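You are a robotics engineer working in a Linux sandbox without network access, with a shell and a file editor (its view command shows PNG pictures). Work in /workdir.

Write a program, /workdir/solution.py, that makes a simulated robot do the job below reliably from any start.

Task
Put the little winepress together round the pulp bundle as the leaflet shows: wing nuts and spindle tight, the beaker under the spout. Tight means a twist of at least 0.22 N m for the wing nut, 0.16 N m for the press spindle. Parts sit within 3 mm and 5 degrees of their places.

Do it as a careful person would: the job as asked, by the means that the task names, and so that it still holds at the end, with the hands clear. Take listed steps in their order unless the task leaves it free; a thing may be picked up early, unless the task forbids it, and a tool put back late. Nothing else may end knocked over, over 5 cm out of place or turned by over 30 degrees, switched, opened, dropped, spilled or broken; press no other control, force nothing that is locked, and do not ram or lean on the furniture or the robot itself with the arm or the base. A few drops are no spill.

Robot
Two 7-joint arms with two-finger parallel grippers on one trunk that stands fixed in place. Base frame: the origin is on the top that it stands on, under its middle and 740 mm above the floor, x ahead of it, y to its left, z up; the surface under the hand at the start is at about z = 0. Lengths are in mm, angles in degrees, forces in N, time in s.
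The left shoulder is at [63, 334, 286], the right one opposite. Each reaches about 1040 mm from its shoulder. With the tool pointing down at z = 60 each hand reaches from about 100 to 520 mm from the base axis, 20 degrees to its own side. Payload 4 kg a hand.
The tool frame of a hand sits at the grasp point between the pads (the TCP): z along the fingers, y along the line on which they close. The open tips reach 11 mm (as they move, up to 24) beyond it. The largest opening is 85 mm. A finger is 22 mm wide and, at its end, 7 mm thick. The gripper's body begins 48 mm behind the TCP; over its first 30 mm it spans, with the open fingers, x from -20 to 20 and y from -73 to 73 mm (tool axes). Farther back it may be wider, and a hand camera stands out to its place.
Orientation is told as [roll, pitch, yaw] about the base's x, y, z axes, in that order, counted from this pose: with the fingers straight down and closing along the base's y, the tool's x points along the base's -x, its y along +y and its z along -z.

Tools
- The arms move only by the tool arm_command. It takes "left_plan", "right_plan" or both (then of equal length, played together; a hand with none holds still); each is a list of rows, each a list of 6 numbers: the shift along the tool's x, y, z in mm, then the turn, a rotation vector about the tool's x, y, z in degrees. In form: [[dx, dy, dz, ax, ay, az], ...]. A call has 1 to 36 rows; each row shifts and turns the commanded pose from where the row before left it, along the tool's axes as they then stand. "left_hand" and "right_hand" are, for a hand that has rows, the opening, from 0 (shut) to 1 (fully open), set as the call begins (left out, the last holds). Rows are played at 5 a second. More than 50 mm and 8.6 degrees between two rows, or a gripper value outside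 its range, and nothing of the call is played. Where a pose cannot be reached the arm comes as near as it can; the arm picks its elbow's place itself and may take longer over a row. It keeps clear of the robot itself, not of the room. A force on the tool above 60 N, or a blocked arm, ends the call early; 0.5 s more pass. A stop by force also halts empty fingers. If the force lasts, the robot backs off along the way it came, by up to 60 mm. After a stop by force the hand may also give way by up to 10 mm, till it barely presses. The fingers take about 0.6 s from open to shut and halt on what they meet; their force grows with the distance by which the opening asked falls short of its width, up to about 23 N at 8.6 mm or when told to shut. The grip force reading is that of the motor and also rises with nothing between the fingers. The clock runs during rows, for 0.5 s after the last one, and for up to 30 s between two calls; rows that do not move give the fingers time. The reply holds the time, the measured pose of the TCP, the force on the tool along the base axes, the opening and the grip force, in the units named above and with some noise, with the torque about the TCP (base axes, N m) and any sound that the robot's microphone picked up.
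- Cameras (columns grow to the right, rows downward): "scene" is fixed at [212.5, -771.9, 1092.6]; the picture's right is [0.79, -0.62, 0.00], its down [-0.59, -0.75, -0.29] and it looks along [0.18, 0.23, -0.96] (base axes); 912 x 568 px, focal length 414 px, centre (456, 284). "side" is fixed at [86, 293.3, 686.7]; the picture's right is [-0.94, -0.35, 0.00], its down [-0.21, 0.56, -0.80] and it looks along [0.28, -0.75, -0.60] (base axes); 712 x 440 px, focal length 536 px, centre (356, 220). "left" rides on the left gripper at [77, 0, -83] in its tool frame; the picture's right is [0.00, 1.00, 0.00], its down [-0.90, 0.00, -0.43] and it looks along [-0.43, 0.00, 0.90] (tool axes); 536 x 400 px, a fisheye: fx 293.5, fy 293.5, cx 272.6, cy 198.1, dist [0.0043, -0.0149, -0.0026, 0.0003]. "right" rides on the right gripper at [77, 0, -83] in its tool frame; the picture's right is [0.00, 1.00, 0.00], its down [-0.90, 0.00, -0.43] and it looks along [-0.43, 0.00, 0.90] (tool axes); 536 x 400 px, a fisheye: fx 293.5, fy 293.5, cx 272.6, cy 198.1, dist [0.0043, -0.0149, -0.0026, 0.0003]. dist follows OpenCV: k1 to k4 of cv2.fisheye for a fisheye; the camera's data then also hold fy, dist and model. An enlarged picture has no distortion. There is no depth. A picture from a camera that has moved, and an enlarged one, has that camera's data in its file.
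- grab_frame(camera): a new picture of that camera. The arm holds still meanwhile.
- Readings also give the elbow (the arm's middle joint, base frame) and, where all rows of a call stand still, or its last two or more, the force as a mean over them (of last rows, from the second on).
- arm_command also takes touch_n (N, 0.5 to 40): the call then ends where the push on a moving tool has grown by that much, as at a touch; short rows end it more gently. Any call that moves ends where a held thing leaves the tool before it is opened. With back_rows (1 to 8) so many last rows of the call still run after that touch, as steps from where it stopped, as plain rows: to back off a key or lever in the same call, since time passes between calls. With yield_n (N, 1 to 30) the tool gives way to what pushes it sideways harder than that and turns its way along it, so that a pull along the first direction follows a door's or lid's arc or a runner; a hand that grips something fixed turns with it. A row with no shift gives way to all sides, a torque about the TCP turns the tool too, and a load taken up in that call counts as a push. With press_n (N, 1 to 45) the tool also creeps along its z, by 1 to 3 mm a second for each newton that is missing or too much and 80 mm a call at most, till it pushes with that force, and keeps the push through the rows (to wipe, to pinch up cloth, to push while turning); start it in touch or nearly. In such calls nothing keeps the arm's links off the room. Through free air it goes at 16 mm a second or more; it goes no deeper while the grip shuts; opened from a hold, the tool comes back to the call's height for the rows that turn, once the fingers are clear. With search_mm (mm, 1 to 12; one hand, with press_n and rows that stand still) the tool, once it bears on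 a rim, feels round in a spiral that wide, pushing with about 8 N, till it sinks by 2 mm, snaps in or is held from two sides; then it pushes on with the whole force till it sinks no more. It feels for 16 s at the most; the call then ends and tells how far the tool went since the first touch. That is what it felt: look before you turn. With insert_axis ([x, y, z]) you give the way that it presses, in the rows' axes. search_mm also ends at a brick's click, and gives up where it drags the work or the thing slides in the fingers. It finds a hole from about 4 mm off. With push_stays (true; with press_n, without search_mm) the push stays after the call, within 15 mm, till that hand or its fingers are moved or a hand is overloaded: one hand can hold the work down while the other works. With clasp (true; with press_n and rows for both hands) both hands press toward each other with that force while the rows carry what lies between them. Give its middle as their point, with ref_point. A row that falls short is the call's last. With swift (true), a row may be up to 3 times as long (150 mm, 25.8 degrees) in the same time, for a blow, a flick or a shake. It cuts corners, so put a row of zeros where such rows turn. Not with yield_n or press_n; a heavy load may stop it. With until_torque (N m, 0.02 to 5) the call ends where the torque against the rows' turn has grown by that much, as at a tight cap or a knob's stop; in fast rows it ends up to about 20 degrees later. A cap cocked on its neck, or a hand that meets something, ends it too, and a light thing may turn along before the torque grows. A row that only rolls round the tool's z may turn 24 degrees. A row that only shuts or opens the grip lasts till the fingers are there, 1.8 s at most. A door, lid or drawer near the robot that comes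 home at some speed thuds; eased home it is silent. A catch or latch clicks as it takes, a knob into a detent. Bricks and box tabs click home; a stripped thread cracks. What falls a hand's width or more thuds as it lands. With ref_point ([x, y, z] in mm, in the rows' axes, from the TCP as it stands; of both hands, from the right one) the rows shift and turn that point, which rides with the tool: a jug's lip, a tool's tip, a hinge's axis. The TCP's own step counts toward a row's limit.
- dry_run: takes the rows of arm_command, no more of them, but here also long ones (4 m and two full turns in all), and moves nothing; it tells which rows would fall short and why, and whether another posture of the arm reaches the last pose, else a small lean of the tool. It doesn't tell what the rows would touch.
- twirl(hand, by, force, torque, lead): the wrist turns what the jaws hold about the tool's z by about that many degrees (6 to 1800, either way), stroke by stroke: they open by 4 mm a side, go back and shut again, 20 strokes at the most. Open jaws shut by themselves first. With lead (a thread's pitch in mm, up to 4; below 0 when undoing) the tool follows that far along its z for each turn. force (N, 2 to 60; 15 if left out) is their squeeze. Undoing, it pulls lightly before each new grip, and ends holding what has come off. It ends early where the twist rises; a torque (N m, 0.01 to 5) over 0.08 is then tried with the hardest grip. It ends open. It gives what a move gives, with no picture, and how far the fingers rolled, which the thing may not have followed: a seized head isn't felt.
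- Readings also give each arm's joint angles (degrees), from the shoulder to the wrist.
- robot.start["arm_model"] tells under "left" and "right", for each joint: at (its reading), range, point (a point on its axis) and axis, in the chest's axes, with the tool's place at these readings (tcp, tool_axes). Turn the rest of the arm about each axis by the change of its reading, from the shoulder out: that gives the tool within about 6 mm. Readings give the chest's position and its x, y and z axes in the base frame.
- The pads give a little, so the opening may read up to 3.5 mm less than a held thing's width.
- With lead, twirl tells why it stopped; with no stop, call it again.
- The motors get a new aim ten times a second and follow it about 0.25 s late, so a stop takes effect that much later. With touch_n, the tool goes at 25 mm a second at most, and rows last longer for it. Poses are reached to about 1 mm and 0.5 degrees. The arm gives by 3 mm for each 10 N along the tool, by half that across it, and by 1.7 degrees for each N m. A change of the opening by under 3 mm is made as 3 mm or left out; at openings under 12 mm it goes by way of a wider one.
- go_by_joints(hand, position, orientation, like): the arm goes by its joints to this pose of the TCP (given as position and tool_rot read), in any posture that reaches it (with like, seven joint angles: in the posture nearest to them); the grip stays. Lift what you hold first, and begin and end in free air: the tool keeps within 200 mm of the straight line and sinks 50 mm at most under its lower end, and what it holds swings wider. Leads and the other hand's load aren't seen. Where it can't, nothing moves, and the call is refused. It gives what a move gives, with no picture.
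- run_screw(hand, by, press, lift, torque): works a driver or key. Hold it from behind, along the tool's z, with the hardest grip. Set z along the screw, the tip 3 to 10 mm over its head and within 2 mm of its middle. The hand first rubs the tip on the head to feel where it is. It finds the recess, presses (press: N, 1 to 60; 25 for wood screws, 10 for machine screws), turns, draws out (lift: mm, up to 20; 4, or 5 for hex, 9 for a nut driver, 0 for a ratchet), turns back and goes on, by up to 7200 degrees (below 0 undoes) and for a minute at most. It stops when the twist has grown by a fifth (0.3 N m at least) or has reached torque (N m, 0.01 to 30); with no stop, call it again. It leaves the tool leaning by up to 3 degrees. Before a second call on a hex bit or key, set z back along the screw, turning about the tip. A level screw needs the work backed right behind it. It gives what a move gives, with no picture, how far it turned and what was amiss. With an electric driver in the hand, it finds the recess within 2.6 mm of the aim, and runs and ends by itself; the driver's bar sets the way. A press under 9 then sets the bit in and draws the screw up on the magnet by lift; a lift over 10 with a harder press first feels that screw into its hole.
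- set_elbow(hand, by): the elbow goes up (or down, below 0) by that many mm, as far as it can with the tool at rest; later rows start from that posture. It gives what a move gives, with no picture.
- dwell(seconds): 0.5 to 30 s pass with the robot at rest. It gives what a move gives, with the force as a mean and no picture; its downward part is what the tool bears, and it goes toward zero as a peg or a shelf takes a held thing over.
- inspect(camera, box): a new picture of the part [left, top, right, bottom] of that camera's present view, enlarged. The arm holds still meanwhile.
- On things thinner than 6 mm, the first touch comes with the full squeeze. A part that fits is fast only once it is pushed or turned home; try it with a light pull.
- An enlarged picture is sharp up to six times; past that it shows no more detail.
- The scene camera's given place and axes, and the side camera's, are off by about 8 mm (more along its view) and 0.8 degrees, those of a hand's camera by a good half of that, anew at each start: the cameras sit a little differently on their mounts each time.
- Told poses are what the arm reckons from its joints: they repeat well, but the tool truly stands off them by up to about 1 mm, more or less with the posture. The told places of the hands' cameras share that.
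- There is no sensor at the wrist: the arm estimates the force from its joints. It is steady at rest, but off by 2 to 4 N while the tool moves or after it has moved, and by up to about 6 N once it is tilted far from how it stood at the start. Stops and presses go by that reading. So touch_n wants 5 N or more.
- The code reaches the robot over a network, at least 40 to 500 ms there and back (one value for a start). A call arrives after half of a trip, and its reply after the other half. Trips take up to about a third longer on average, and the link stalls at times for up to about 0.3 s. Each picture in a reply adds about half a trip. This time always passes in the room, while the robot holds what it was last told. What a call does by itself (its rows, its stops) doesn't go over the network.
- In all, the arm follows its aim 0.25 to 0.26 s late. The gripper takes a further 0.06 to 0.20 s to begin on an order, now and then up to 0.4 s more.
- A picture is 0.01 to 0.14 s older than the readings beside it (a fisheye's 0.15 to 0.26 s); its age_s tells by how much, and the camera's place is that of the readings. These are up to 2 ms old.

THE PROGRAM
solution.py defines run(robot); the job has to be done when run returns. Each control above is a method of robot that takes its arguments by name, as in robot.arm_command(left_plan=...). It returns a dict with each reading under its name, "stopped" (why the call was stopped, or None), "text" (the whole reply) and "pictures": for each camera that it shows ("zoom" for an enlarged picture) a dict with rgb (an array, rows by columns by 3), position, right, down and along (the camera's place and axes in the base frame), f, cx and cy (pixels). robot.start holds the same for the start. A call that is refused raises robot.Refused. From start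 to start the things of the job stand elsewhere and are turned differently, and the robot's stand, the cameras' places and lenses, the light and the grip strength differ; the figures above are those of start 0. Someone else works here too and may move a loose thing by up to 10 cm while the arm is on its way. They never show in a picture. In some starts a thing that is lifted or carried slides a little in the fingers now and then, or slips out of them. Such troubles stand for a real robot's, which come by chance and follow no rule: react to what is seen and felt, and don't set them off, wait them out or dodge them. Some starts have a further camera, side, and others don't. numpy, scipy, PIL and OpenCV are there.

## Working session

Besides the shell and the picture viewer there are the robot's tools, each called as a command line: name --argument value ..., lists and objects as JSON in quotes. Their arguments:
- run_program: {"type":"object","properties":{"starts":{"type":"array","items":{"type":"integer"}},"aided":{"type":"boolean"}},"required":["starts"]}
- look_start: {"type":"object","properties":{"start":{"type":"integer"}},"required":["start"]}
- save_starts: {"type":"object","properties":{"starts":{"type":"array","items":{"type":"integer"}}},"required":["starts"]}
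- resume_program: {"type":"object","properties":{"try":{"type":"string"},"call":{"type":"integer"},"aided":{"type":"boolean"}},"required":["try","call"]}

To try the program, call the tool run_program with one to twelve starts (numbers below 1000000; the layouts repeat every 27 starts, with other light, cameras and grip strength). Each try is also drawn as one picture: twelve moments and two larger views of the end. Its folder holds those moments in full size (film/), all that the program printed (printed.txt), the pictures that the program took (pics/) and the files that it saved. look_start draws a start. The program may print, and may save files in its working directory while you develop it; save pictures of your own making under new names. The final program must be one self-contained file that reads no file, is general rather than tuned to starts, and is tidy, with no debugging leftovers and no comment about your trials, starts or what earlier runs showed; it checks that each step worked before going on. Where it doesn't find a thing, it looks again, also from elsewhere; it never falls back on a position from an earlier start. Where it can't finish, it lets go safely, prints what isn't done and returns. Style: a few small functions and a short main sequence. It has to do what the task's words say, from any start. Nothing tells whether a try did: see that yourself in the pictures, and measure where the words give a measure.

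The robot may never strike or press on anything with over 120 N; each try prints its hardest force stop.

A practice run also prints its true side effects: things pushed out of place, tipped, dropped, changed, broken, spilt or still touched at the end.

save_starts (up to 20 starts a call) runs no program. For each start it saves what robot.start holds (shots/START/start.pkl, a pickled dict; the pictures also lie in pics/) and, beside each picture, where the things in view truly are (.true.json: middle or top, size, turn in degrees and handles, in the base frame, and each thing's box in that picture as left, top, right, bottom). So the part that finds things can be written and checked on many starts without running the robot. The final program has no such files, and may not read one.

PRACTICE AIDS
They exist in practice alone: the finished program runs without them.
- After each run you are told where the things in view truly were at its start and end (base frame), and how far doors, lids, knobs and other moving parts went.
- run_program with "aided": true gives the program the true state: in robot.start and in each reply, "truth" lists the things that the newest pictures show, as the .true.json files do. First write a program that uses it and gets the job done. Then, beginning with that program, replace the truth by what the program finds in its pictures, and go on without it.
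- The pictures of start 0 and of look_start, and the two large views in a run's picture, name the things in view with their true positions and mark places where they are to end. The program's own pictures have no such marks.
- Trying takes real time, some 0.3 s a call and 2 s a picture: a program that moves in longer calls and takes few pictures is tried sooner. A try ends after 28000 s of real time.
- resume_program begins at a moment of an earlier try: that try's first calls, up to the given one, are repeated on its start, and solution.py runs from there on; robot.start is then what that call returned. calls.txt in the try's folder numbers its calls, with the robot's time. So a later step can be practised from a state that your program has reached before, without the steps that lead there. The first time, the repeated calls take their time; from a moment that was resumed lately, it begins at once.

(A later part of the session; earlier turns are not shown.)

run_program --starts '[113,119,120,121,122,123,124,125,126,127,128,129]'

```text
start 113: the program ran to its end; ended at 1654 s after 863 calls; force stops 0; side effects: none; picture: runs/042_start113/film.png
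truly, at the start (base frame, mm): winepress base middle [366.0, -497.0, 101.0], turned -92.0 degrees; oak stave middle [225.0, -158.0, 52.0], turned -96.0 degrees; oak stave middle [220.0, -210.0, 52.0], turned -96.0 degrees; oak stave middle [215.0, -261.0, 52.0], turned -96.0 degrees; oak stave middle [272.0, -163.0, 52.0], turned -96.0 degrees; oak stave middle [267.0, -214.0, 52.0], turned -96.0 degrees; oak stave middle [262.0, -266.0, 52.0], turned -96.0 degrees; oak stave middle [320.0, -167.0, 52.0], turned -96.0 degrees; oak stave middle [315.0, -219.0, 52.0], turned -96.0 degrees; oak stave middle [310.0, -271.0, 52.0], turned -96.0 degrees; tied pulp bundle middle [105.0, -679.0, 28.0], turned 152.0 degrees; steel hoop middle [452.0, -198.0, 10.0], turned -168.0 degrees; wooden follower middle [165.0, -929.0, 22.0], turned 180.0 degrees; crossbeam middle [574.0, -727.0, 9.0], turned -12.0 degrees; juice beaker middle [142.0, -460.0, 19.0], turned 123.0 degrees; wing nut middle [571.0, -619.0, 10.0], turned -138.0 degrees
truly, at the end (base frame, mm): winepress base middle [365.0, -497.0, 101.0], turned -92.0 degrees; oak stave middle [336.0, -516.0, 105.0], turned 108.0 degrees; oak stave middle [361.0, -548.0, 105.0], turned 148.0 degrees; oak stave middle [406.0, -440.0, 105.0], turned 168.0 degrees; oak stave middle [437.0, -539.0, 105.0], turned 48.0 degrees; oak stave middle [365.0, -445.0, 105.0], turned -152.0 degrees; oak stave middle [440.0, -462.0, 105.0], turned 128.0 degrees; oak stave middle [400.0, -558.0, 105.0], turned 8.0 degrees; oak stave middle [338.0, -476.0, 105.0], turned 68.0 degrees; oak stave middle [452.0, -500.0, 105.0], turned 87.0 degrees; tied pulp bundle middle [393.0, -498.0, 106.0], turned 179.0 degrees; steel hoop middle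 [392.0, -498.0, 146.0], turned 157.0 degrees; wooden follower middle [393.0, -498.0, 136.0], turned 161.0 degrees; crossbeam middle [393.0, -499.0, 181.0], turned -92.0 degrees; juice beaker middle [278.0, -493.0, 23.0], turned 72.0 degrees; wing nut middle [398.0, -373.0, 201.0], turned -31.0 degrees
The winepress is together.

start 119: the program ran to its end; ended at 1313 s after 581 calls; force stops 0; side effects: none; picture: runs/042_start119/film.png
truly, at the start (base frame, mm): winepress base middle [296.0, -442.0, 101.0], turned -93.0 degrees; oak stave middle [169.0, -112.0, 52.0], turned -96.0 degrees; oak stave middle [164.0, -164.0, 52.0], turned -96.0 degrees; oak stave middle [159.0, -216.0, 52.0], turned -96.0 degrees; oak stave middle [217.0, -117.0, 52.0], turned -96.0 degrees; oak stave middle [212.0, -169.0, 52.0], turned -96.0 degrees; oak stave middle [207.0, -220.0, 52.0], turned -96.0 degrees; oak stave middle [265.0, -122.0, 52.0], turned -96.0 degrees; oak stave middle [259.0, -173.0, 52.0], turned -96.0 degrees; oak stave middle [254.0, -225.0, 52.0], turned -96.0 degrees; tied pulp bundle middle [271.0, -736.0, 34.0], turned -80.0 degrees; steel hoop middle [389.0, -197.0, 10.0], turned -94.0 degrees; wooden follower middle [586.0, -654.0, 22.0], turned 18.0 degrees; crossbeam middle [388.0, -769.0, 9.0], turned -88.0 degrees; juice beaker middle [135.0, -743.0, 19.0], turned -130.0 degrees; wing nut middle [236.0, -891.0, 10.0], turned -97.0 degrees
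truly, at the end (base frame, mm): winepress base middle [295.0, -442.0, 101.0], turned -93.0 degrees; oak stave middle [381.0, -446.0, 105.0], turned 87.0 degrees; oak stave middle [290.0, -494.0, 105.0], turned 147.0 degrees; oak stave middle [335.0, -385.0, 105.0], turned 167.0 degrees; oak stave middle [267.0, -420.0, 105.0], turned 67.0 degrees; oak stave middle [265.0, -461.0, 105.0], turned 107.0 degrees; oak stave middle [369.0, -408.0, 105.0], turned 127.0 degrees; oak stave middle [329.0, -502.0, 105.0], turned -173.0 degrees; oak stave middle [365.0, -483.0, 105.0], turned 47.0 degrees; oak stave middle [295.0, -390.0, 105.0], turned -153.0 degrees; tied pulp bundle middle [322.0, -444.0, 106.0], turned -157.0 degrees; steel hoop middle [322.0, -444.0, 146.0], turned -126.0 degrees; wooden follower middle [322.0, -444.0, 136.0], turned 31.0 degrees; crossbeam middle [322.0, -444.0, 181.0], turned -93.0 degrees; juice beaker middle [206.0, -438.0, 23.0], turned -162.0 degrees; wing nut middle [328.0, -318.0, 201.0], turned -28.0 degrees
The winepress is together.

start 120: the program ran to its end; ended at 1483 s after 715 calls; force stops 0; side effects: none; picture: runs/042_start120/film.png
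truly, at the start (base frame, mm): winepress base middle [333.0, -469.0, 101.0], turned -88.0 degrees; oak stave middle [186.0, -156.0, 52.0], turned -91.0 degrees; oak stave middle [185.0, -208.0, 52.0], turned -91.0 degrees; oak stave middle [184.0, -260.0, 52.0], turned -91.0 degrees; oak stave middle [234.0, -157.0, 52.0], turned -91.0 degrees; oak stave middle [233.0, -209.0, 52.0], turned -91.0 degrees; oak stave middle [232.0, -261.0, 52.0], turned -91.0 degrees; oak stave middle [282.0, -157.0, 52.0], turned -91.0 degrees; oak stave middle [281.0, -209.0, 52.0], turned -91.0 degrees; oak stave middle [280.0, -261.0, 52.0], turned -91.0 degrees; tied pulp bundle middle [115.0, -568.0, 28.0], turned -178.0 degrees; steel hoop middle [411.0, -192.0, 10.0], turned -111.0 degrees; wooden follower middle [198.0, -890.0, 22.0], turned 139.0 degrees; crossbeam middle [501.0, -791.0, 9.0], turned -115.0 degrees; juice beaker middle [382.0, -736.0, 19.0], turned 77.0 degrees; wing nut middle [579.0, -447.0, 10.0], turned -136.0 degrees
truly, at the end (base frame, mm): winepress base middle [333.0, -469.0, 101.0], turned -88.0 degrees; oak stave middle [329.0, -418.0, 105.0], turned -148.0 degrees; oak stave middle [404.0, -428.0, 105.0], turned 132.0 degrees; oak stave middle [368.0, -409.0, 105.0], turned 172.0 degrees; oak stave middle [420.0, -466.0, 105.0], turned 92.0 degrees; oak stave middle [333.0, -521.0, 105.0], turned 152.0 degrees; oak stave middle [373.0, -526.0, 105.0], turned -168.0 degrees; oak stave middle [303.0, -450.0, 105.0], turned 72.0 degrees; oak stave middle [407.0, -504.0, 105.0], turned 52.0 degrees; oak stave middle [305.0, -491.0, 105.0], turned 112.0 degrees; tied pulp bundle middle [359.0, -467.0, 106.0], turned -116.0 degrees; steel hoop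 middle [360.0, -468.0, 146.0], turned -21.0 degrees; wooden follower middle [361.0, -468.0, 136.0], turned 127.0 degrees; crossbeam middle [361.0, -469.0, 181.0], turned -88.0 degrees; juice beaker middle [244.0, -473.0, 23.0], turned -73.0 degrees; wing nut middle [355.0, -343.0, 201.0], turned 153.0 degrees
The winepress is together.

start 121: the program ran to its end; ended at 1408 s after 675 calls; force stops 0; side effects: none; picture: runs/042_start121/film.png
truly, at the start (base frame, mm): winepress base middle [412.0, -395.0, 101.0], turned -90.0 degrees; oak stave middle [153.0, -142.0, 52.0], turned -93.0 degrees; oak stave middle [150.0, -194.0, 52.0], turned -93.0 degrees; oak stave middle [147.0, -246.0, 52.0], turned -93.0 degrees; oak stave middle [201.0, -145.0, 52.0], turned -93.0 degrees; oak stave middle [198.0, -197.0, 52.0], turned -93.0 degrees; oak stave middle [195.0, -249.0, 52.0], turned -93.0 degrees; oak stave middle [249.0, -148.0, 52.0], turned -93.0 degrees; oak stave middle [246.0, -200.0, 52.0], turned -93.0 degrees; oak stave middle [243.0, -252.0, 52.0], turned -93.0 degrees; tied pulp bundle middle [134.0, -632.0, 32.0], turned 38.0 degrees; steel hoop middle [387.0, -106.0, 10.0], turned -104.0 degrees; wooden follower middle [225.0, -828.0, 22.0], turned -78.0 degrees; crossbeam middle [433.0, -744.0, 9.0], turned -90.0 degrees; juice beaker middle [180.0, -401.0, 19.0], turned -148.0 degrees; wing nut middle [137.0, -535.0, 10.0], turned 179.0 degrees
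truly, at the end (base frame, mm): winepress base middle [410.0, -394.0, 101.0], turned -90.0 degrees; oak stave middle [407.0, -343.0, 105.0], turned -150.0 degrees; oak stave middle [483.0, -356.0, 105.0], turned 130.0 degrees; oak stave middle [448.0, -335.0, 105.0], turned 171.0 degrees; oak stave middle [382.0, -373.0, 105.0], turned -109.0 degrees; oak stave middle [407.0, -446.0, 105.0], turned 150.0 degrees; oak stave middle [448.0, -453.0, 105.0], turned -170.0 degrees; oak stave middle [496.0, -395.0, 105.0], turned 90.0 degrees; oak stave middle [381.0, -414.0, 105.0], turned 110.0 degrees; oak stave middle [483.0, -432.0, 105.0], turned -130.0 degrees; tied pulp bundle middle [437.0, -394.0, 106.0], turned 82.0 degrees; steel hoop middle [438.0, -395.0, 146.0], turned -15.0 degrees; wooden follower middle [438.0, -395.0, 136.0], turned -92.0 degrees; crossbeam middle [436.0, -395.0, 181.0], turned -90.0 degrees; juice beaker middle [322.0, -394.0, 23.0], turned 125.0 degrees; wing nut middle [437.0, -519.0, 201.0], turned 119.0 degrees
The winepress is together.

start 122: the program ran to its end; ended at 1380 s after 706 calls; force stops 0; side effects: none; picture: runs/042_start122/film.png
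truly, at the start (base frame, mm): winepress base middle [225.0, -90.0, 101.0], turned -170.0 degrees; oak stave middle [188.0, 248.0, 52.0], turned -97.0 degrees; oak stave middle [182.0, 196.0, 52.0], turned -97.0 degrees; oak stave middle [175.0, 145.0, 52.0], turned -97.0 degrees; oak stave middle [236.0, 242.0, 52.0], turned -97.0 degrees; oak stave middle [229.0, 190.0, 52.0], turned -97.0 degrees; oak stave middle [223.0, 139.0, 52.0], turned -97.0 degrees; oak stave middle [283.0, 236.0, 52.0], turned -97.0 degrees; oak stave middle [277.0, 185.0, 52.0], turned -97.0 degrees; oak stave middle [271.0, 133.0, 52.0], turned -97.0 degrees; tied pulp bundle middle [306.0, -355.0, 34.0], turned -94.0 degrees; steel hoop middle [423.0, 239.0, 10.0], turned 70.0 degrees; wooden follower middle [265.0, -515.0, 22.0], turned -85.0 degrees; crossbeam middle [607.0, -299.0, 9.0], turned 0.0 degrees; juice beaker middle [127.0, -503.0, 19.0], turned 58.0 degrees; wing nut middle [484.0, -64.0, 10.0], turned -4.0 degrees
truly, at the end (base frame, mm): winepress base middle [224.0, -90.0, 101.0], turned -170.0 degrees; oak stave middle [199.0, -169.0, 105.0], turned 150.0 degrees; oak stave middle [239.0, -175.0, 105.0], turned -170.0 degrees; oak stave middle [172.0, -97.0, 105.0], turned -109.0 degrees; oak stave middle [288.0, -117.0, 105.0], turned -89.0 degrees; oak stave middle [238.0, -59.0, 105.0], turned 170.0 degrees; oak stave middle [274.0, -155.0, 105.0], turned -129.0 degrees; oak stave middle [173.0, -138.0, 105.0], turned -70.0 degrees; oak stave middle [273.0, -79.0, 105.0], turned -49.0 degrees; oak stave middle [198.0, -66.0, 105.0], turned -150.0 degrees; tied pulp bundle middle [228.0, -117.0, 106.0], turned -84.0 degrees; steel hoop middle [228.0,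 -118.0, 146.0], turned 35.0 degrees; wooden follower middle [228.0, -117.0, 136.0], turned -59.0 degrees; crossbeam middle [229.0, -117.0, 181.0], turned 10.0 degrees; juice beaker middle [207.0, -4.0, 23.0], turned -126.0 degrees; wing nut middle [105.0, -139.0, 201.0], turned 45.0 degrees
The winepress is together.

start 123: the program ran to its end; ended at 1150 s after 610 calls; force stops 0; side effects: none; picture: runs/042_start123/film.png
truly, at the start (base frame, mm): winepress base middle [385.0, -522.0, 101.0], turned -89.0 degrees; oak stave middle [223.0, -169.0, 52.0], turned -102.0 degrees; oak stave middle [212.0, -220.0, 52.0], turned -102.0 degrees; oak stave middle [202.0, -271.0, 52.0], turned -102.0 degrees; oak stave middle [270.0, -179.0, 52.0], turned -102.0 degrees; oak stave middle [259.0, -230.0, 52.0], turned -102.0 degrees; oak stave middle [249.0, -281.0, 52.0], turned -102.0 degrees; oak stave middle [317.0, -189.0, 52.0], turned -102.0 degrees; oak stave middle [306.0, -240.0, 52.0], turned -102.0 degrees; oak stave middle [296.0, -291.0, 52.0], turned -102.0 degrees; tied pulp bundle middle [329.0, -746.0, 32.0], turned -63.0 degrees; steel hoop middle [454.0, -256.0, 10.0], turned 14.0 degrees; wooden follower middle [226.0, -910.0, 22.0], turned 61.0 degrees; crossbeam middle [436.0, -840.0, 9.0], turned -87.0 degrees; juice beaker middle [169.0, -425.0, 19.0], turned -151.0 degrees; wing nut middle [524.0, -752.0, 10.0], turned -41.0 degrees
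truly, at the end (base frame, mm): winepress base middle [385.0, -522.0, 101.0], turned -89.0 degrees; oak stave middle [356.0, -542.0, 105.0], turned 111.0 degrees; oak stave middle [457.0, -483.0, 105.0], turned 131.0 degrees; oak stave middle [421.0, -463.0, 105.0], turned 171.0 degrees; oak stave middle [471.0, -521.0, 105.0], turned 91.0 degrees; oak stave middle [383.0, -573.0, 105.0], turned 151.0 degrees; oak stave middle [423.0, -580.0, 105.0], turned -169.0 degrees; oak stave middle [458.0, -559.0, 105.0], turned 51.0 degrees; oak stave middle [355.0, -502.0, 105.0], turned -109.0 degrees; oak stave middle [381.0, -470.0, 105.0], turned 31.0 degrees; tied pulp bundle middle [412.0, -522.0, 106.0], turned -136.0 degrees; steel hoop middle [412.0, -520.0, 146.0], turned -73.0 degrees; wooden follower middle [411.0, -521.0, 136.0], turned 73.0 degrees; crossbeam middle [412.0, -522.0, 181.0], turned -89.0 degrees; juice beaker middle [295.0, -523.0, 23.0], turned 76.0 degrees; wing nut middle [410.0, -396.0, 201.0], turned -37.0 degrees
The winepress is together.

start 124: the program ran to its end; ended at 865 s after 486 calls; force stops 0; side effects: jp nut0 on the floor; picture: runs/042_start124/film.png
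truly, at the start (base frame, mm): winepress base middle [354.0, -290.0, 101.0], turned -89.0 degrees; oak stave middle [130.0, 1.0, 52.0], turned -77.0 degrees; oak stave middle [141.0, -49.0, 52.0], turned -77.0 degrees; oak stave middle [153.0, -100.0, 52.0], turned -77.0 degrees; oak stave middle [176.0, 12.0, 52.0], turned -77.0 degrees; oak stave middle [188.0, -39.0, 52.0], turned -77.0 degrees; oak stave middle [200.0, -89.0, 52.0], turned -77.0 degrees; oak stave middle [223.0, 23.0, 52.0], turned -77.0 degrees; oak stave middle [235.0, -28.0, 52.0], turned -77.0 degrees; oak stave middle [247.0, -78.0, 52.0], turned -77.0 degrees; tied pulp bundle middle [203.0, -590.0, 31.0], turned 10.0 degrees; steel hoop middle [450.0, 75.0, 10.0], turned 6.0 degrees; wooden follower middle [200.0, -750.0, 22.0], turned -38.0 degrees; crossbeam middle [445.0, -625.0, 9.0], turned -90.0 degrees; juice beaker middle [163.0, -344.0, 19.0], turned -151.0 degrees; wing nut middle [510.0, -546.0, 10.0], turned -124.0 degrees
truly, at the end (base frame, mm): winepress base middle [354.0, -290.0, 101.0], turned -89.0 degrees; oak stave middle [326.0, -311.0, 105.0], turned 111.0 degrees; oak stave middle [428.0, -327.0, 105.0], turned -129.0 degrees; oak stave middle [351.0, -238.0, 105.0], turned -149.0 degrees; oak stave middle [393.0, -348.0, 105.0], turned -169.0 degrees; oak stave middle [427.0, -251.0, 105.0], turned 131.0 degrees; oak stave middle [353.0, -342.0, 105.0], turned 151.0 degrees; oak stave middle [391.0, -230.0, 105.0], turned 171.0 degrees; oak stave middle [441.0, -288.0, 105.0], turned 91.0 degrees; oak stave middle [326.0, -270.0, 105.0], turned -109.0 degrees; tied pulp bundle middle [381.0, -289.0, 106.0], turned -39.0 degrees; steel hoop middle [382.0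, -289.0, 146.0], turned 35.0 degrees; wooden follower middle [382.0, -290.0, 136.0], turned -52.0 degrees; crossbeam middle [382.0, -290.0, 181.0], turned 91.0 degrees; juice beaker middle [163.0, -344.0, 19.0], turned -151.0 degrees; wing nut middle [225.0, -1340.0, -731.0], turned 125.0 degrees
Stopped: the nut is not to be seen. Not done: wing nuts, tightening the wing nuts, spindle, tightening the spindle, beaker

start 125: the program ran to its end; ended at 1235 s after 616 calls; force stops 0; side effects: none; picture: runs/042_start125/film.png
truly, at the start (base frame, mm): winepress base middle [345.0, -449.0, 101.0], turned -94.0 degrees; oak stave middle [132.0, -148.0, 52.0], turned -77.0 degrees; oak stave middle [144.0, -199.0, 52.0], turned -77.0 degrees; oak stave middle [155.0, -250.0, 52.0], turned -77.0 degrees; oak stave middle [179.0, -138.0, 52.0], turned -77.0 degrees; oak stave middle [190.0, -188.0, 52.0], turned -77.0 degrees; oak stave middle [202.0, -239.0, 52.0], turned -77.0 degrees; oak stave middle [225.0, -127.0, 52.0], turned -77.0 degrees; oak stave middle [237.0, -177.0, 52.0], turned -77.0 degrees; oak stave middle [249.0, -228.0, 52.0], turned -77.0 degrees; tied pulp bundle middle [96.0, -503.0, 28.0], turned 131.0 degrees; steel hoop middle [404.0, -149.0, 10.0], turned -97.0 degrees; wooden follower middle [42.0, -675.0, 22.0], turned -123.0 degrees; crossbeam middle [598.0, -715.0, 9.0], turned 99.0 degrees; juice beaker middle [121.0, -871.0, 19.0], turned 160.0 degrees; wing nut middle [493.0, -677.0, 10.0], turned 116.0 degrees
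truly, at the end (base frame, mm): winepress base middle [344.0, -449.0, 101.0], turned -94.0 degrees; oak stave middle [346.0, -397.0, 105.0], turned -154.0 degrees; oak stave middle [377.0, -510.0, 105.0], turned -174.0 degrees; oak stave middle [386.0, -393.0, 105.0], turned 166.0 degrees; oak stave middle [314.0, -468.0, 105.0], turned 106.0 degrees; oak stave middle [338.0, -501.0, 105.0], turned 146.0 degrees; oak stave middle [419.0, -417.0, 105.0], turned 126.0 degrees; oak stave middle [317.0, -426.0, 105.0], turned 66.0 degrees; oak stave middle [430.0, -455.0, 105.0], turned -94.0 degrees; oak stave middle [414.0, -492.0, 105.0], turned -134.0 degrees; tied pulp bundle middle [371.0, -451.0, 106.0], turned 172.0 degrees; steel hoop middle [372.0, -451.0, 146.0], turned -164.0 degrees; wooden follower middle [371.0, -451.0, 136.0], turned -142.0 degrees; crossbeam middle [371.0, -452.0, 181.0], turned 86.0 degrees; juice beaker middle [255.0, -444.0, 23.0], turned 82.0 degrees; wing nut middle [362.0, -576.0, 201.0], turned 122.0 degrees
The winepress is together.

start 126: the program ran to its end; ended at 1214 s after 625 calls; force stops 0; side effects: none; picture: runs/042_start126/film.png
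truly, at the start (base frame, mm): winepress base middle [375.0, -521.0, 101.0], turned -100.0 degrees; oak stave middle [168.0, -197.0, 52.0], turned -89.0 degrees; oak stave middle [169.0, -249.0, 52.0], turned -89.0 degrees; oak stave middle [170.0, -301.0, 52.0], turned -89.0 degrees; oak stave middle [216.0, -196.0, 52.0], turned -89.0 degrees; oak stave middle [217.0, -248.0, 52.0], turned -89.0 degrees; oak stave middle [218.0, -300.0, 52.0], turned -89.0 degrees; oak stave middle [264.0, -195.0, 52.0], turned -89.0 degrees; oak stave middle [265.0, -247.0, 52.0], turned -89.0 degrees; oak stave middle [266.0, -299.0, 52.0], turned -89.0 degrees; tied pulp bundle middle [249.0, -762.0, 34.0], turned -91.0 degrees; steel hoop middle [439.0, -237.0, 10.0], turned -169.0 degrees; wooden follower middle [85.0, -860.0, 22.0], turned -107.0 degrees; crossbeam middle [515.0, -728.0, 9.0], turned -5.0 degrees; juice beaker middle [140.0, -465.0, 19.0], turned 129.0 degrees; wing nut middle [165.0, -563.0, 10.0], turned -47.0 degrees
truly, at the end (base frame, mm): winepress base middle [375.0, -521.0, 101.0], turned -100.0 degrees; oak stave middle [401.0, -585.0, 105.0], turned 179.0 degrees; oak stave middle [422.0, -470.0, 105.0], turned 160.0 degrees; oak stave middle [350.0, -495.0, 105.0], turned -120.0 degrees; oak stave middle [363.0, -571.0, 105.0], turned 139.0 degrees; oak stave middle [453.0, -497.0, 105.0], turned 120.0 degrees; oak stave middle [439.0, -571.0, 105.0], turned -140.0 degrees; oak stave middle [342.0, -536.0, 105.0], turned 99.0 degrees; oak stave middle [382.0, -470.0, 105.0], turned -160.0 degrees; oak stave middle [460.0, -537.0, 105.0], turned 80.0 degrees; tied pulp bundle middle [401.0, -526.0, 106.0], turned -161.0 degrees; steel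 hoop middle [402.0, -527.0, 146.0], turned -122.0 degrees; wooden follower middle [401.0, -526.0, 136.0], turned -103.0 degrees; crossbeam middle [402.0, -527.0, 181.0], turned -100.0 degrees; juice beaker middle [288.0, -505.0, 23.0], turned 66.0 degrees; wing nut middle [424.0, -403.0, 201.0], turned 147.0 degrees
The winepress is together.

start 127: the program ran to its end; ended at 1477 s after 587 calls; force stops 0; side effects: none; picture: runs/042_start127/film.png
truly, at the start (base frame, mm): winepress base middle [366.0, -514.0, 101.0], turned -89.0 degrees; oak stave middle [192.0, -171.0, 52.0], turned -107.0 degrees; oak stave middle [177.0, -220.0, 52.0], turned -107.0 degrees; oak stave middle [161.0, -270.0, 52.0], turned -107.0 degrees; oak stave middle [238.0, -185.0, 52.0], turned -107.0 degrees; oak stave middle [223.0, -235.0, 52.0], turned -107.0 degrees; oak stave middle [207.0, -284.0, 52.0], turned -107.0 degrees; oak stave middle [284.0, -200.0, 52.0], turned -107.0 degrees; oak stave middle [268.0, -249.0, 52.0], turned -107.0 degrees; oak stave middle [253.0, -299.0, 52.0], turned -107.0 degrees; tied pulp bundle middle [111.0, -526.0, 28.0], turned -140.0 degrees; steel hoop middle [438.0, -201.0, 10.0], turned -11.0 degrees; wooden follower middle [257.0, -902.0, 22.0], turned -91.0 degrees; crossbeam middle [440.0, -836.0, 9.0], turned -92.0 degrees; juice beaker middle [173.0, -663.0, 19.0], turned 96.0 degrees; wing nut middle [96.0, -843.0, 10.0], turned 19.0 degrees
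truly, at the end (base frame, mm): winepress base middle [363.0, -516.0, 101.0], turned -89.0 degrees; oak stave middle [360.0, -465.0, 105.0], turned -150.0 degrees; oak stave middle [402.0, -575.0, 105.0], turned -169.0 degrees; oak stave middle [400.0, -457.0, 105.0], turned 171.0 degrees; oak stave middle [334.0, -497.0, 105.0], turned 70.0 degrees; oak stave middle [361.0, -568.0, 105.0], turned 151.0 degrees; oak stave middle [436.0, -477.0, 105.0], turned 131.0 degrees; oak stave middle [437.0, -553.0, 105.0], turned 51.0 degrees; oak stave middle [335.0, -537.0, 105.0], turned 111.0 degrees; oak stave middle [450.0, -515.0, 105.0], turned 90.0 degrees; tied pulp bundle middle [389.0, -516.0, 106.0], turned -110.0 degrees; steel hoop middle [392.0, -517.0, 146.0], turned -100.0 degrees; wooden follower middle [391.0, -517.0, 136.0], turned -76.0 degrees; crossbeam middle [391.0, -515.0, 181.0], turned -89.0 degrees; juice beaker middle [276.0, -517.0, 23.0], turned 66.0 degrees; wing nut middle [392.0, -641.0, 201.0], turned 109.0 degrees
The winepress is together.

start 128: the program ran to its end; ended at 1801 s after 897 calls; force stops 0; side effects: none; picture: runs/042_start128/film.png
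truly, at the start (base frame, mm): winepress base middle [376.0, -526.0, 101.0], turned -84.0 degrees; oak stave middle [166.0, -178.0, 52.0], turned -65.0 degrees; oak stave middle [188.0, -226.0, 52.0], turned -65.0 degrees; oak stave middle [210.0, -273.0, 52.0], turned -65.0 degrees; oak stave middle [210.0, -158.0, 52.0], turned -65.0 degrees; oak stave middle [231.0, -206.0, 52.0], turned -65.0 degrees; oak stave middle [253.0, -253.0, 52.0], turned -65.0 degrees; oak stave middle [253.0, -138.0, 52.0], turned -65.0 degrees; oak stave middle [275.0, -186.0, 52.0], turned -65.0 degrees; oak stave middle [297.0, -233.0, 52.0], turned -65.0 degrees; tied pulp bundle middle [303.0, -768.0, 33.0], turned 42.0 degrees; steel hoop middle [446.0, -210.0, 10.0], turned -161.0 degrees; wooden follower middle [169.0, -922.0, 22.0], turned -2.0 degrees; crossbeam middle [547.0, -736.0, 9.0], turned -6.0 degrees; juice beaker middle [124.0, -445.0, 19.0], turned -143.0 degrees; wing nut middle [525.0, -930.0, 10.0], turned 5.0 degrees
truly, at the end (base frame, mm): winepress base middle [376.0, -526.0, 101.0], turned -84.0 degrees; oak stave middle [444.0, -480.0, 105.0], turned 136.0 degrees; oak stave middle [407.0, -464.0, 105.0], turned 176.0 degrees; oak stave middle [346.0, -509.0, 105.0], turned -104.0 degrees; oak stave middle [349.0, -549.0, 105.0], turned 116.0 degrees; oak stave middle [379.0, -578.0, 105.0], turned 156.0 degrees; oak stave middle [419.0, -580.0, 105.0], turned 16.0 degrees; oak stave middle [452.0, -557.0, 105.0], turned 56.0 degrees; oak stave middle [462.0, -517.0, 105.0], turned 96.0 degrees; oak stave middle [368.0, -475.0, 105.0], turned 36.0 degrees; tied pulp bundle middle [404.0, -524.0, 106.0], turned -41.0 degrees; steel hoop middle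 [403.0, -523.0, 146.0], turned 116.0 degrees; wooden follower middle [403.0, -524.0, 136.0], turned 50.0 degrees; crossbeam middle [403.0, -525.0, 181.0], turned -84.0 degrees; juice beaker middle [288.0, -536.0, 23.0], turned 149.0 degrees; wing nut middle [390.0, -399.0, 201.0], turned -34.0 degrees
The winepress is together.

start 129: the program ran to its end; ended at 1353 s after 708 calls; force stops 0; side effects: none; picture: runs/042_start129/film.png
truly, at the start (base frame, mm): winepress base middle [344.0, -498.0, 101.0], turned -88.0 degrees; oak stave middle [169.0, -196.0, 52.0], turned -75.0 degrees; oak stave middle [182.0, -246.0, 52.0], turned -75.0 degrees; oak stave middle [196.0, -297.0, 52.0], turned -75.0 degrees; oak stave middle [215.0, -184.0, 52.0], turned -75.0 degrees; oak stave middle [228.0, -234.0, 52.0], turned -75.0 degrees; oak stave middle [242.0, -284.0, 52.0], turned -75.0 degrees; oak stave middle [261.0, -171.0, 52.0], turned -75.0 degrees; oak stave middle [275.0, -221.0, 52.0], turned -75.0 degrees; oak stave middle [288.0, -271.0, 52.0], turned -75.0 degrees; tied pulp bundle middle [104.0, -758.0, 28.0], turned -165.0 degrees; steel hoop middle [454.0, -253.0, 10.0], turned 11.0 degrees; wooden follower middle [135.0, -929.0, 22.0], turned 73.0 degrees; crossbeam middle [452.0, -835.0, 9.0], turned -83.0 degrees; juice beaker middle [114.0, -444.0, 19.0], turned 67.0 degrees; wing nut middle [160.0, -642.0, 10.0], turned 104.0 degrees
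truly, at the end (base frame, mm): winepress base middle [342.0, -497.0, 101.0], turned -86.0 degrees; oak stave middle [412.0, -454.0, 105.0], turned 134.0 degrees; oak stave middle [376.0, -436.0, 105.0], turned 174.0 degrees; oak stave middle [312.0, -478.0, 105.0], turned -106.0 degrees; oak stave middle [343.0, -549.0, 105.0], turned 154.0 degrees; oak stave middle [429.0, -492.0, 105.0], turned 94.0 degrees; oak stave middle [384.0, -553.0, 105.0], turned 14.0 degrees; oak stave middle [417.0, -531.0, 105.0], turned -126.0 degrees; oak stave middle [336.0, -446.0, 105.0], turned 34.0 degrees; oak stave middle [315.0, -519.0, 105.0], turned -66.0 degrees; tied pulp bundle middle [371.0, -495.0, 106.0], turned -132.0 degrees; steel hoop middle [370.0, -495.0, 146.0], turned -88.0 degrees; wooden follower middle [370.0, -495.0, 136.0], turned 95.0 degrees; crossbeam middle [370.0, -496.0, 181.0], turned -86.0 degrees; juice beaker middle [253.0, -503.0, 23.0], turned -18.0 degrees; wing nut middle [377.0, -620.0, 201.0], turned -72.0 degrees
The winepress is together.
```

```bash
cd /workdir; python3 an.py 042 | grep "^042\|<\|END\|SEARCH\|FEEL()" | cut -c1-520
```

```text
042_start113 
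  bundle0@140: L0.1 SEARCH found[52 -599 -1 1 2 0] L0.28 L0.28 H0.28 H0.25 put-0.1 L0.24 off [0.5 0.1 -0. ] -0.0 0.9
  nut0@1029: stop L0.48 L0.49 H0.45 H0.46 put-3.5 stop L0.39 L0.39 H0.42 {heard: thud } <stopped in row 7 (right hand): the held thing left the tool;@635> SEARCH found[642 -661 9 90 0 25] stop L0.5 L0.5 H0.45 H0.45 put3.3 stop L0.44 L0.44 H0.47 <the arm has no way there@730> {heard: thud } SEARCH L0.04 SEARCH found[193 -742 9 92 17 106] stop L0.43 L0.44 SEARCH found[191 -738 8 92 21 105] <the fingers missed the nut@955> stop L0.44 L0.44 <the fingers missed the nut@974> stop L0.44 L0.44 H0.47 H0.51 put-1.0 L0.47 L0.
042_start119 
042_start120 
  bundle0@146: L0.07 SEARCH found[47 -498 -1 0 1 0] L0.28 L0.29 H0.25 H0.29 put-0.2 L0.29 off [-1.1 0.7 0. ] 0.3 0.2
  stave5@396: L0.54 L0.54 H0.55 H0.59 put14.5 FEEL() put-1.9 H0.58 put-0.3 L0.48 off [-0.2 0.5 0. ] 0.8 0.3
  nut1@889: stop L0.52 L0.51 H0.47 H0.48 put-1.8 stop L0.4 L0.41 {left the tool; the commanded pose is now the measu} <the fingers missed the nut@741> stop L0.25 L0.51 L0.52 H0.49 H0.49 put5.2 stop L0.4 L0.48 <the fingers missed the nut@803> stop L0.14 L0.42 L0.43 H0.44 H0.51 put-1.5 L0.52 L0.54 H0.52 H0.47 put5.0 FEEL(it sank and bears agai) put0.1 L0.48 off [1.1 0.8 0. ] -1.3 0.5
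042_start121 
  bundle0@148: L0.24 L0.24 <the fingers missed the bundle@94> L0.07 L0.26 L0.24 H0.25 H0.2 put0.6 L0.27 off [-0.3 -1.7 0. ] 0.2 1.0 NUDGE L0.24 off [-0.3 -2.2 0. ] 0.3 0.3 L0.24 off [0.5 -0.3 0. ] 0.1 0.6 L0.25 off [0.3 0. 0. ] 0.1 1.0
  beam0@625: L0.65 L0.66 H0.67 H0.6 put29.1 FEEL() put-1.7 H0.61 put-1.1 L0.61 off [-1.2 -0.5 0. ] -1.0 0.3
042_start122 
  spindle0@1163: stop <the spindle cannot be gripped where it lies@992> stop L0.07 <the spindle cannot be gripped where it lies@1022> stop L0.07 L0.24 L0.26 L0.28 L0.34 L0.41 <the spindle cannot be gripped where it lies@1066> stop L0.42 L0.43 H0.44 H0.43 put-0.7 L0.34 L0.35 H0.34 H0.35 P0.47[-0.9, 2.9, 0.6] put3.2 L0.41 off [-7.6 12.5 0. ] -9.2 6.3 <the spindle sits badly@1133> L0.39 L0.37 H0.38 H0.47 put2.2 L0.41 off [1.1 0.3 0. ] 1.3 1.7
042_start123 
  beam0@495: L0.68 L0.69 <the fingers missed the beam@467> L0.61 L0.71 L0.72 H0.61 H0.59 put-1.4 L0.64 off [0.6 -0.5 0. ] -0.8 0.5
042_start124 
  END: stop L0.51 L0.53 H0.48 {heard: thud } <stopped in row 15 (right hand): the held thing left the tool@629> SEARCH {heard: thud, thud} stop L0.16 SEARCH stop L0.12 SEARCH <UP the nut is not to be seen@845>
042_start125 
  stave6@397: L0.47 L0.52 H0.52 H0.51 put15.4 FEEL() put-1.6 H0.55 put0.0 L0.5 off [-0.6 0.1 -0. ] 0.4 0.2
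  spindle0@1052: stop <the spindle cannot be gripped where it lies@986> stop L0.33 L0.33 H0.36 H0.31 put0.9 L0.35 L0.37 H0.36 H0.3 P0.39[4.0, -1.3, 0.5] put0.6 L0.37 off [-0. 1. 0.2] 1.7 0.4
042_start126 
042_start127 
  spindle0@1267: L0.43 L0.44 H0.46 H0.43 P0.4[0.2, -1.1, -0.2] put5.6 FEEL(it sank and bears agai) FEEL() H0.48 put4.7 L0.48 P0.41[0.4, 0.9, 0.3] off [0.5 0.9 0. ] -0.0 2.5
042_start128 
  follower0@553: L0.56 L0.57 <the fingers missed the follower@516> L0.07 L0.58 L0.57 H0.51 H0.5 put-0.3 L0.49 off [0.2 0.2 0. ] -0.2 0.1
  nut0@772: stop L0.48 L0.46 H0.47 H0.47 put-1.8 stop L0.39 L0.46 {left the tool; the commanded pose is now the measu} SEARCH found[256 -937 9 90 23 -85] <the nut has slipped out@683> stop L0.44 L0.43 H0.27 [7.6 0.4 -3.6 0.6 9.2 -1.1] H0.29 [14.3 -0.3 5.7 -5.7 8.2 -10.8] H0.29 [16.5 -0.5 -0.9 -6.9 10.2 -13.0] H0.21 put1.1 L0.23 L0.48 L0.48 H0.4 H0.41 put1.7 FEEL(it sank and bears agai) L0.46 off [-0.6 0.7 0. ] -0.5 0.6
  beaker0@1797: L0.4 L0.42 {left the tool; the commanded pose is now the measu} H0.19 [-2.7 0.5 0.9 10.7 -54.1 8.6] <the beaker is not held as it should be@1448> SEARCH found[118 -447 0 0 0 0] stop L0.3 L0.33 H0.22 [-3.3 0.4 7.9 0.2 -13.1 -1.1] <the beaker is not held as it should be@1530> H0.24 [-3.3 0.2 7.9 0.3 -12.9 -1.0] put0.1 stop L0.33 L0.33 H0.19 [-3.7 0.3 2.0 0.1 -11.1 1.5] <the beaker is not held as it should be@1573> H0.29 [-5.9 0.3 13.2 -0.3 -17.9 1.1] H0.23 put-5.4 stop L0.31 L0.25 L0.3 L0.27 H0.23 [-3
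042_start129 
  bundle0@121: L0.3 L0.3 <the fingers missed the bundle@86> L0.09 L0.31 L0.31 H0.3 H0.31 put-0.6 L0.29 off [1.2 1. 0. ] 0.5 0.4
  stave1@223: L0.55 L0.54 H0.52 H0.57 put17.9 FEEL() put-0.6 H0.59 put0.1 L0.52 off [0.6 -0.6 0. ] 0.3 0.4
  nut1@736: stop L0.55 L0.56 H0.51 H0.5 put-0.9 L0.54 L0.54 H0.53 H0.45 put3.3 FEEL() put-0.3 H0.47 P0.49[-1.4, -3.5, 0.4] put5.1 FEEL(it sank and bears agai) put0.7 L0.49 P0.36[-0.3, 2.7, 0.9] off [1.1 -0.4 -0. ] 0.0 1.1
```

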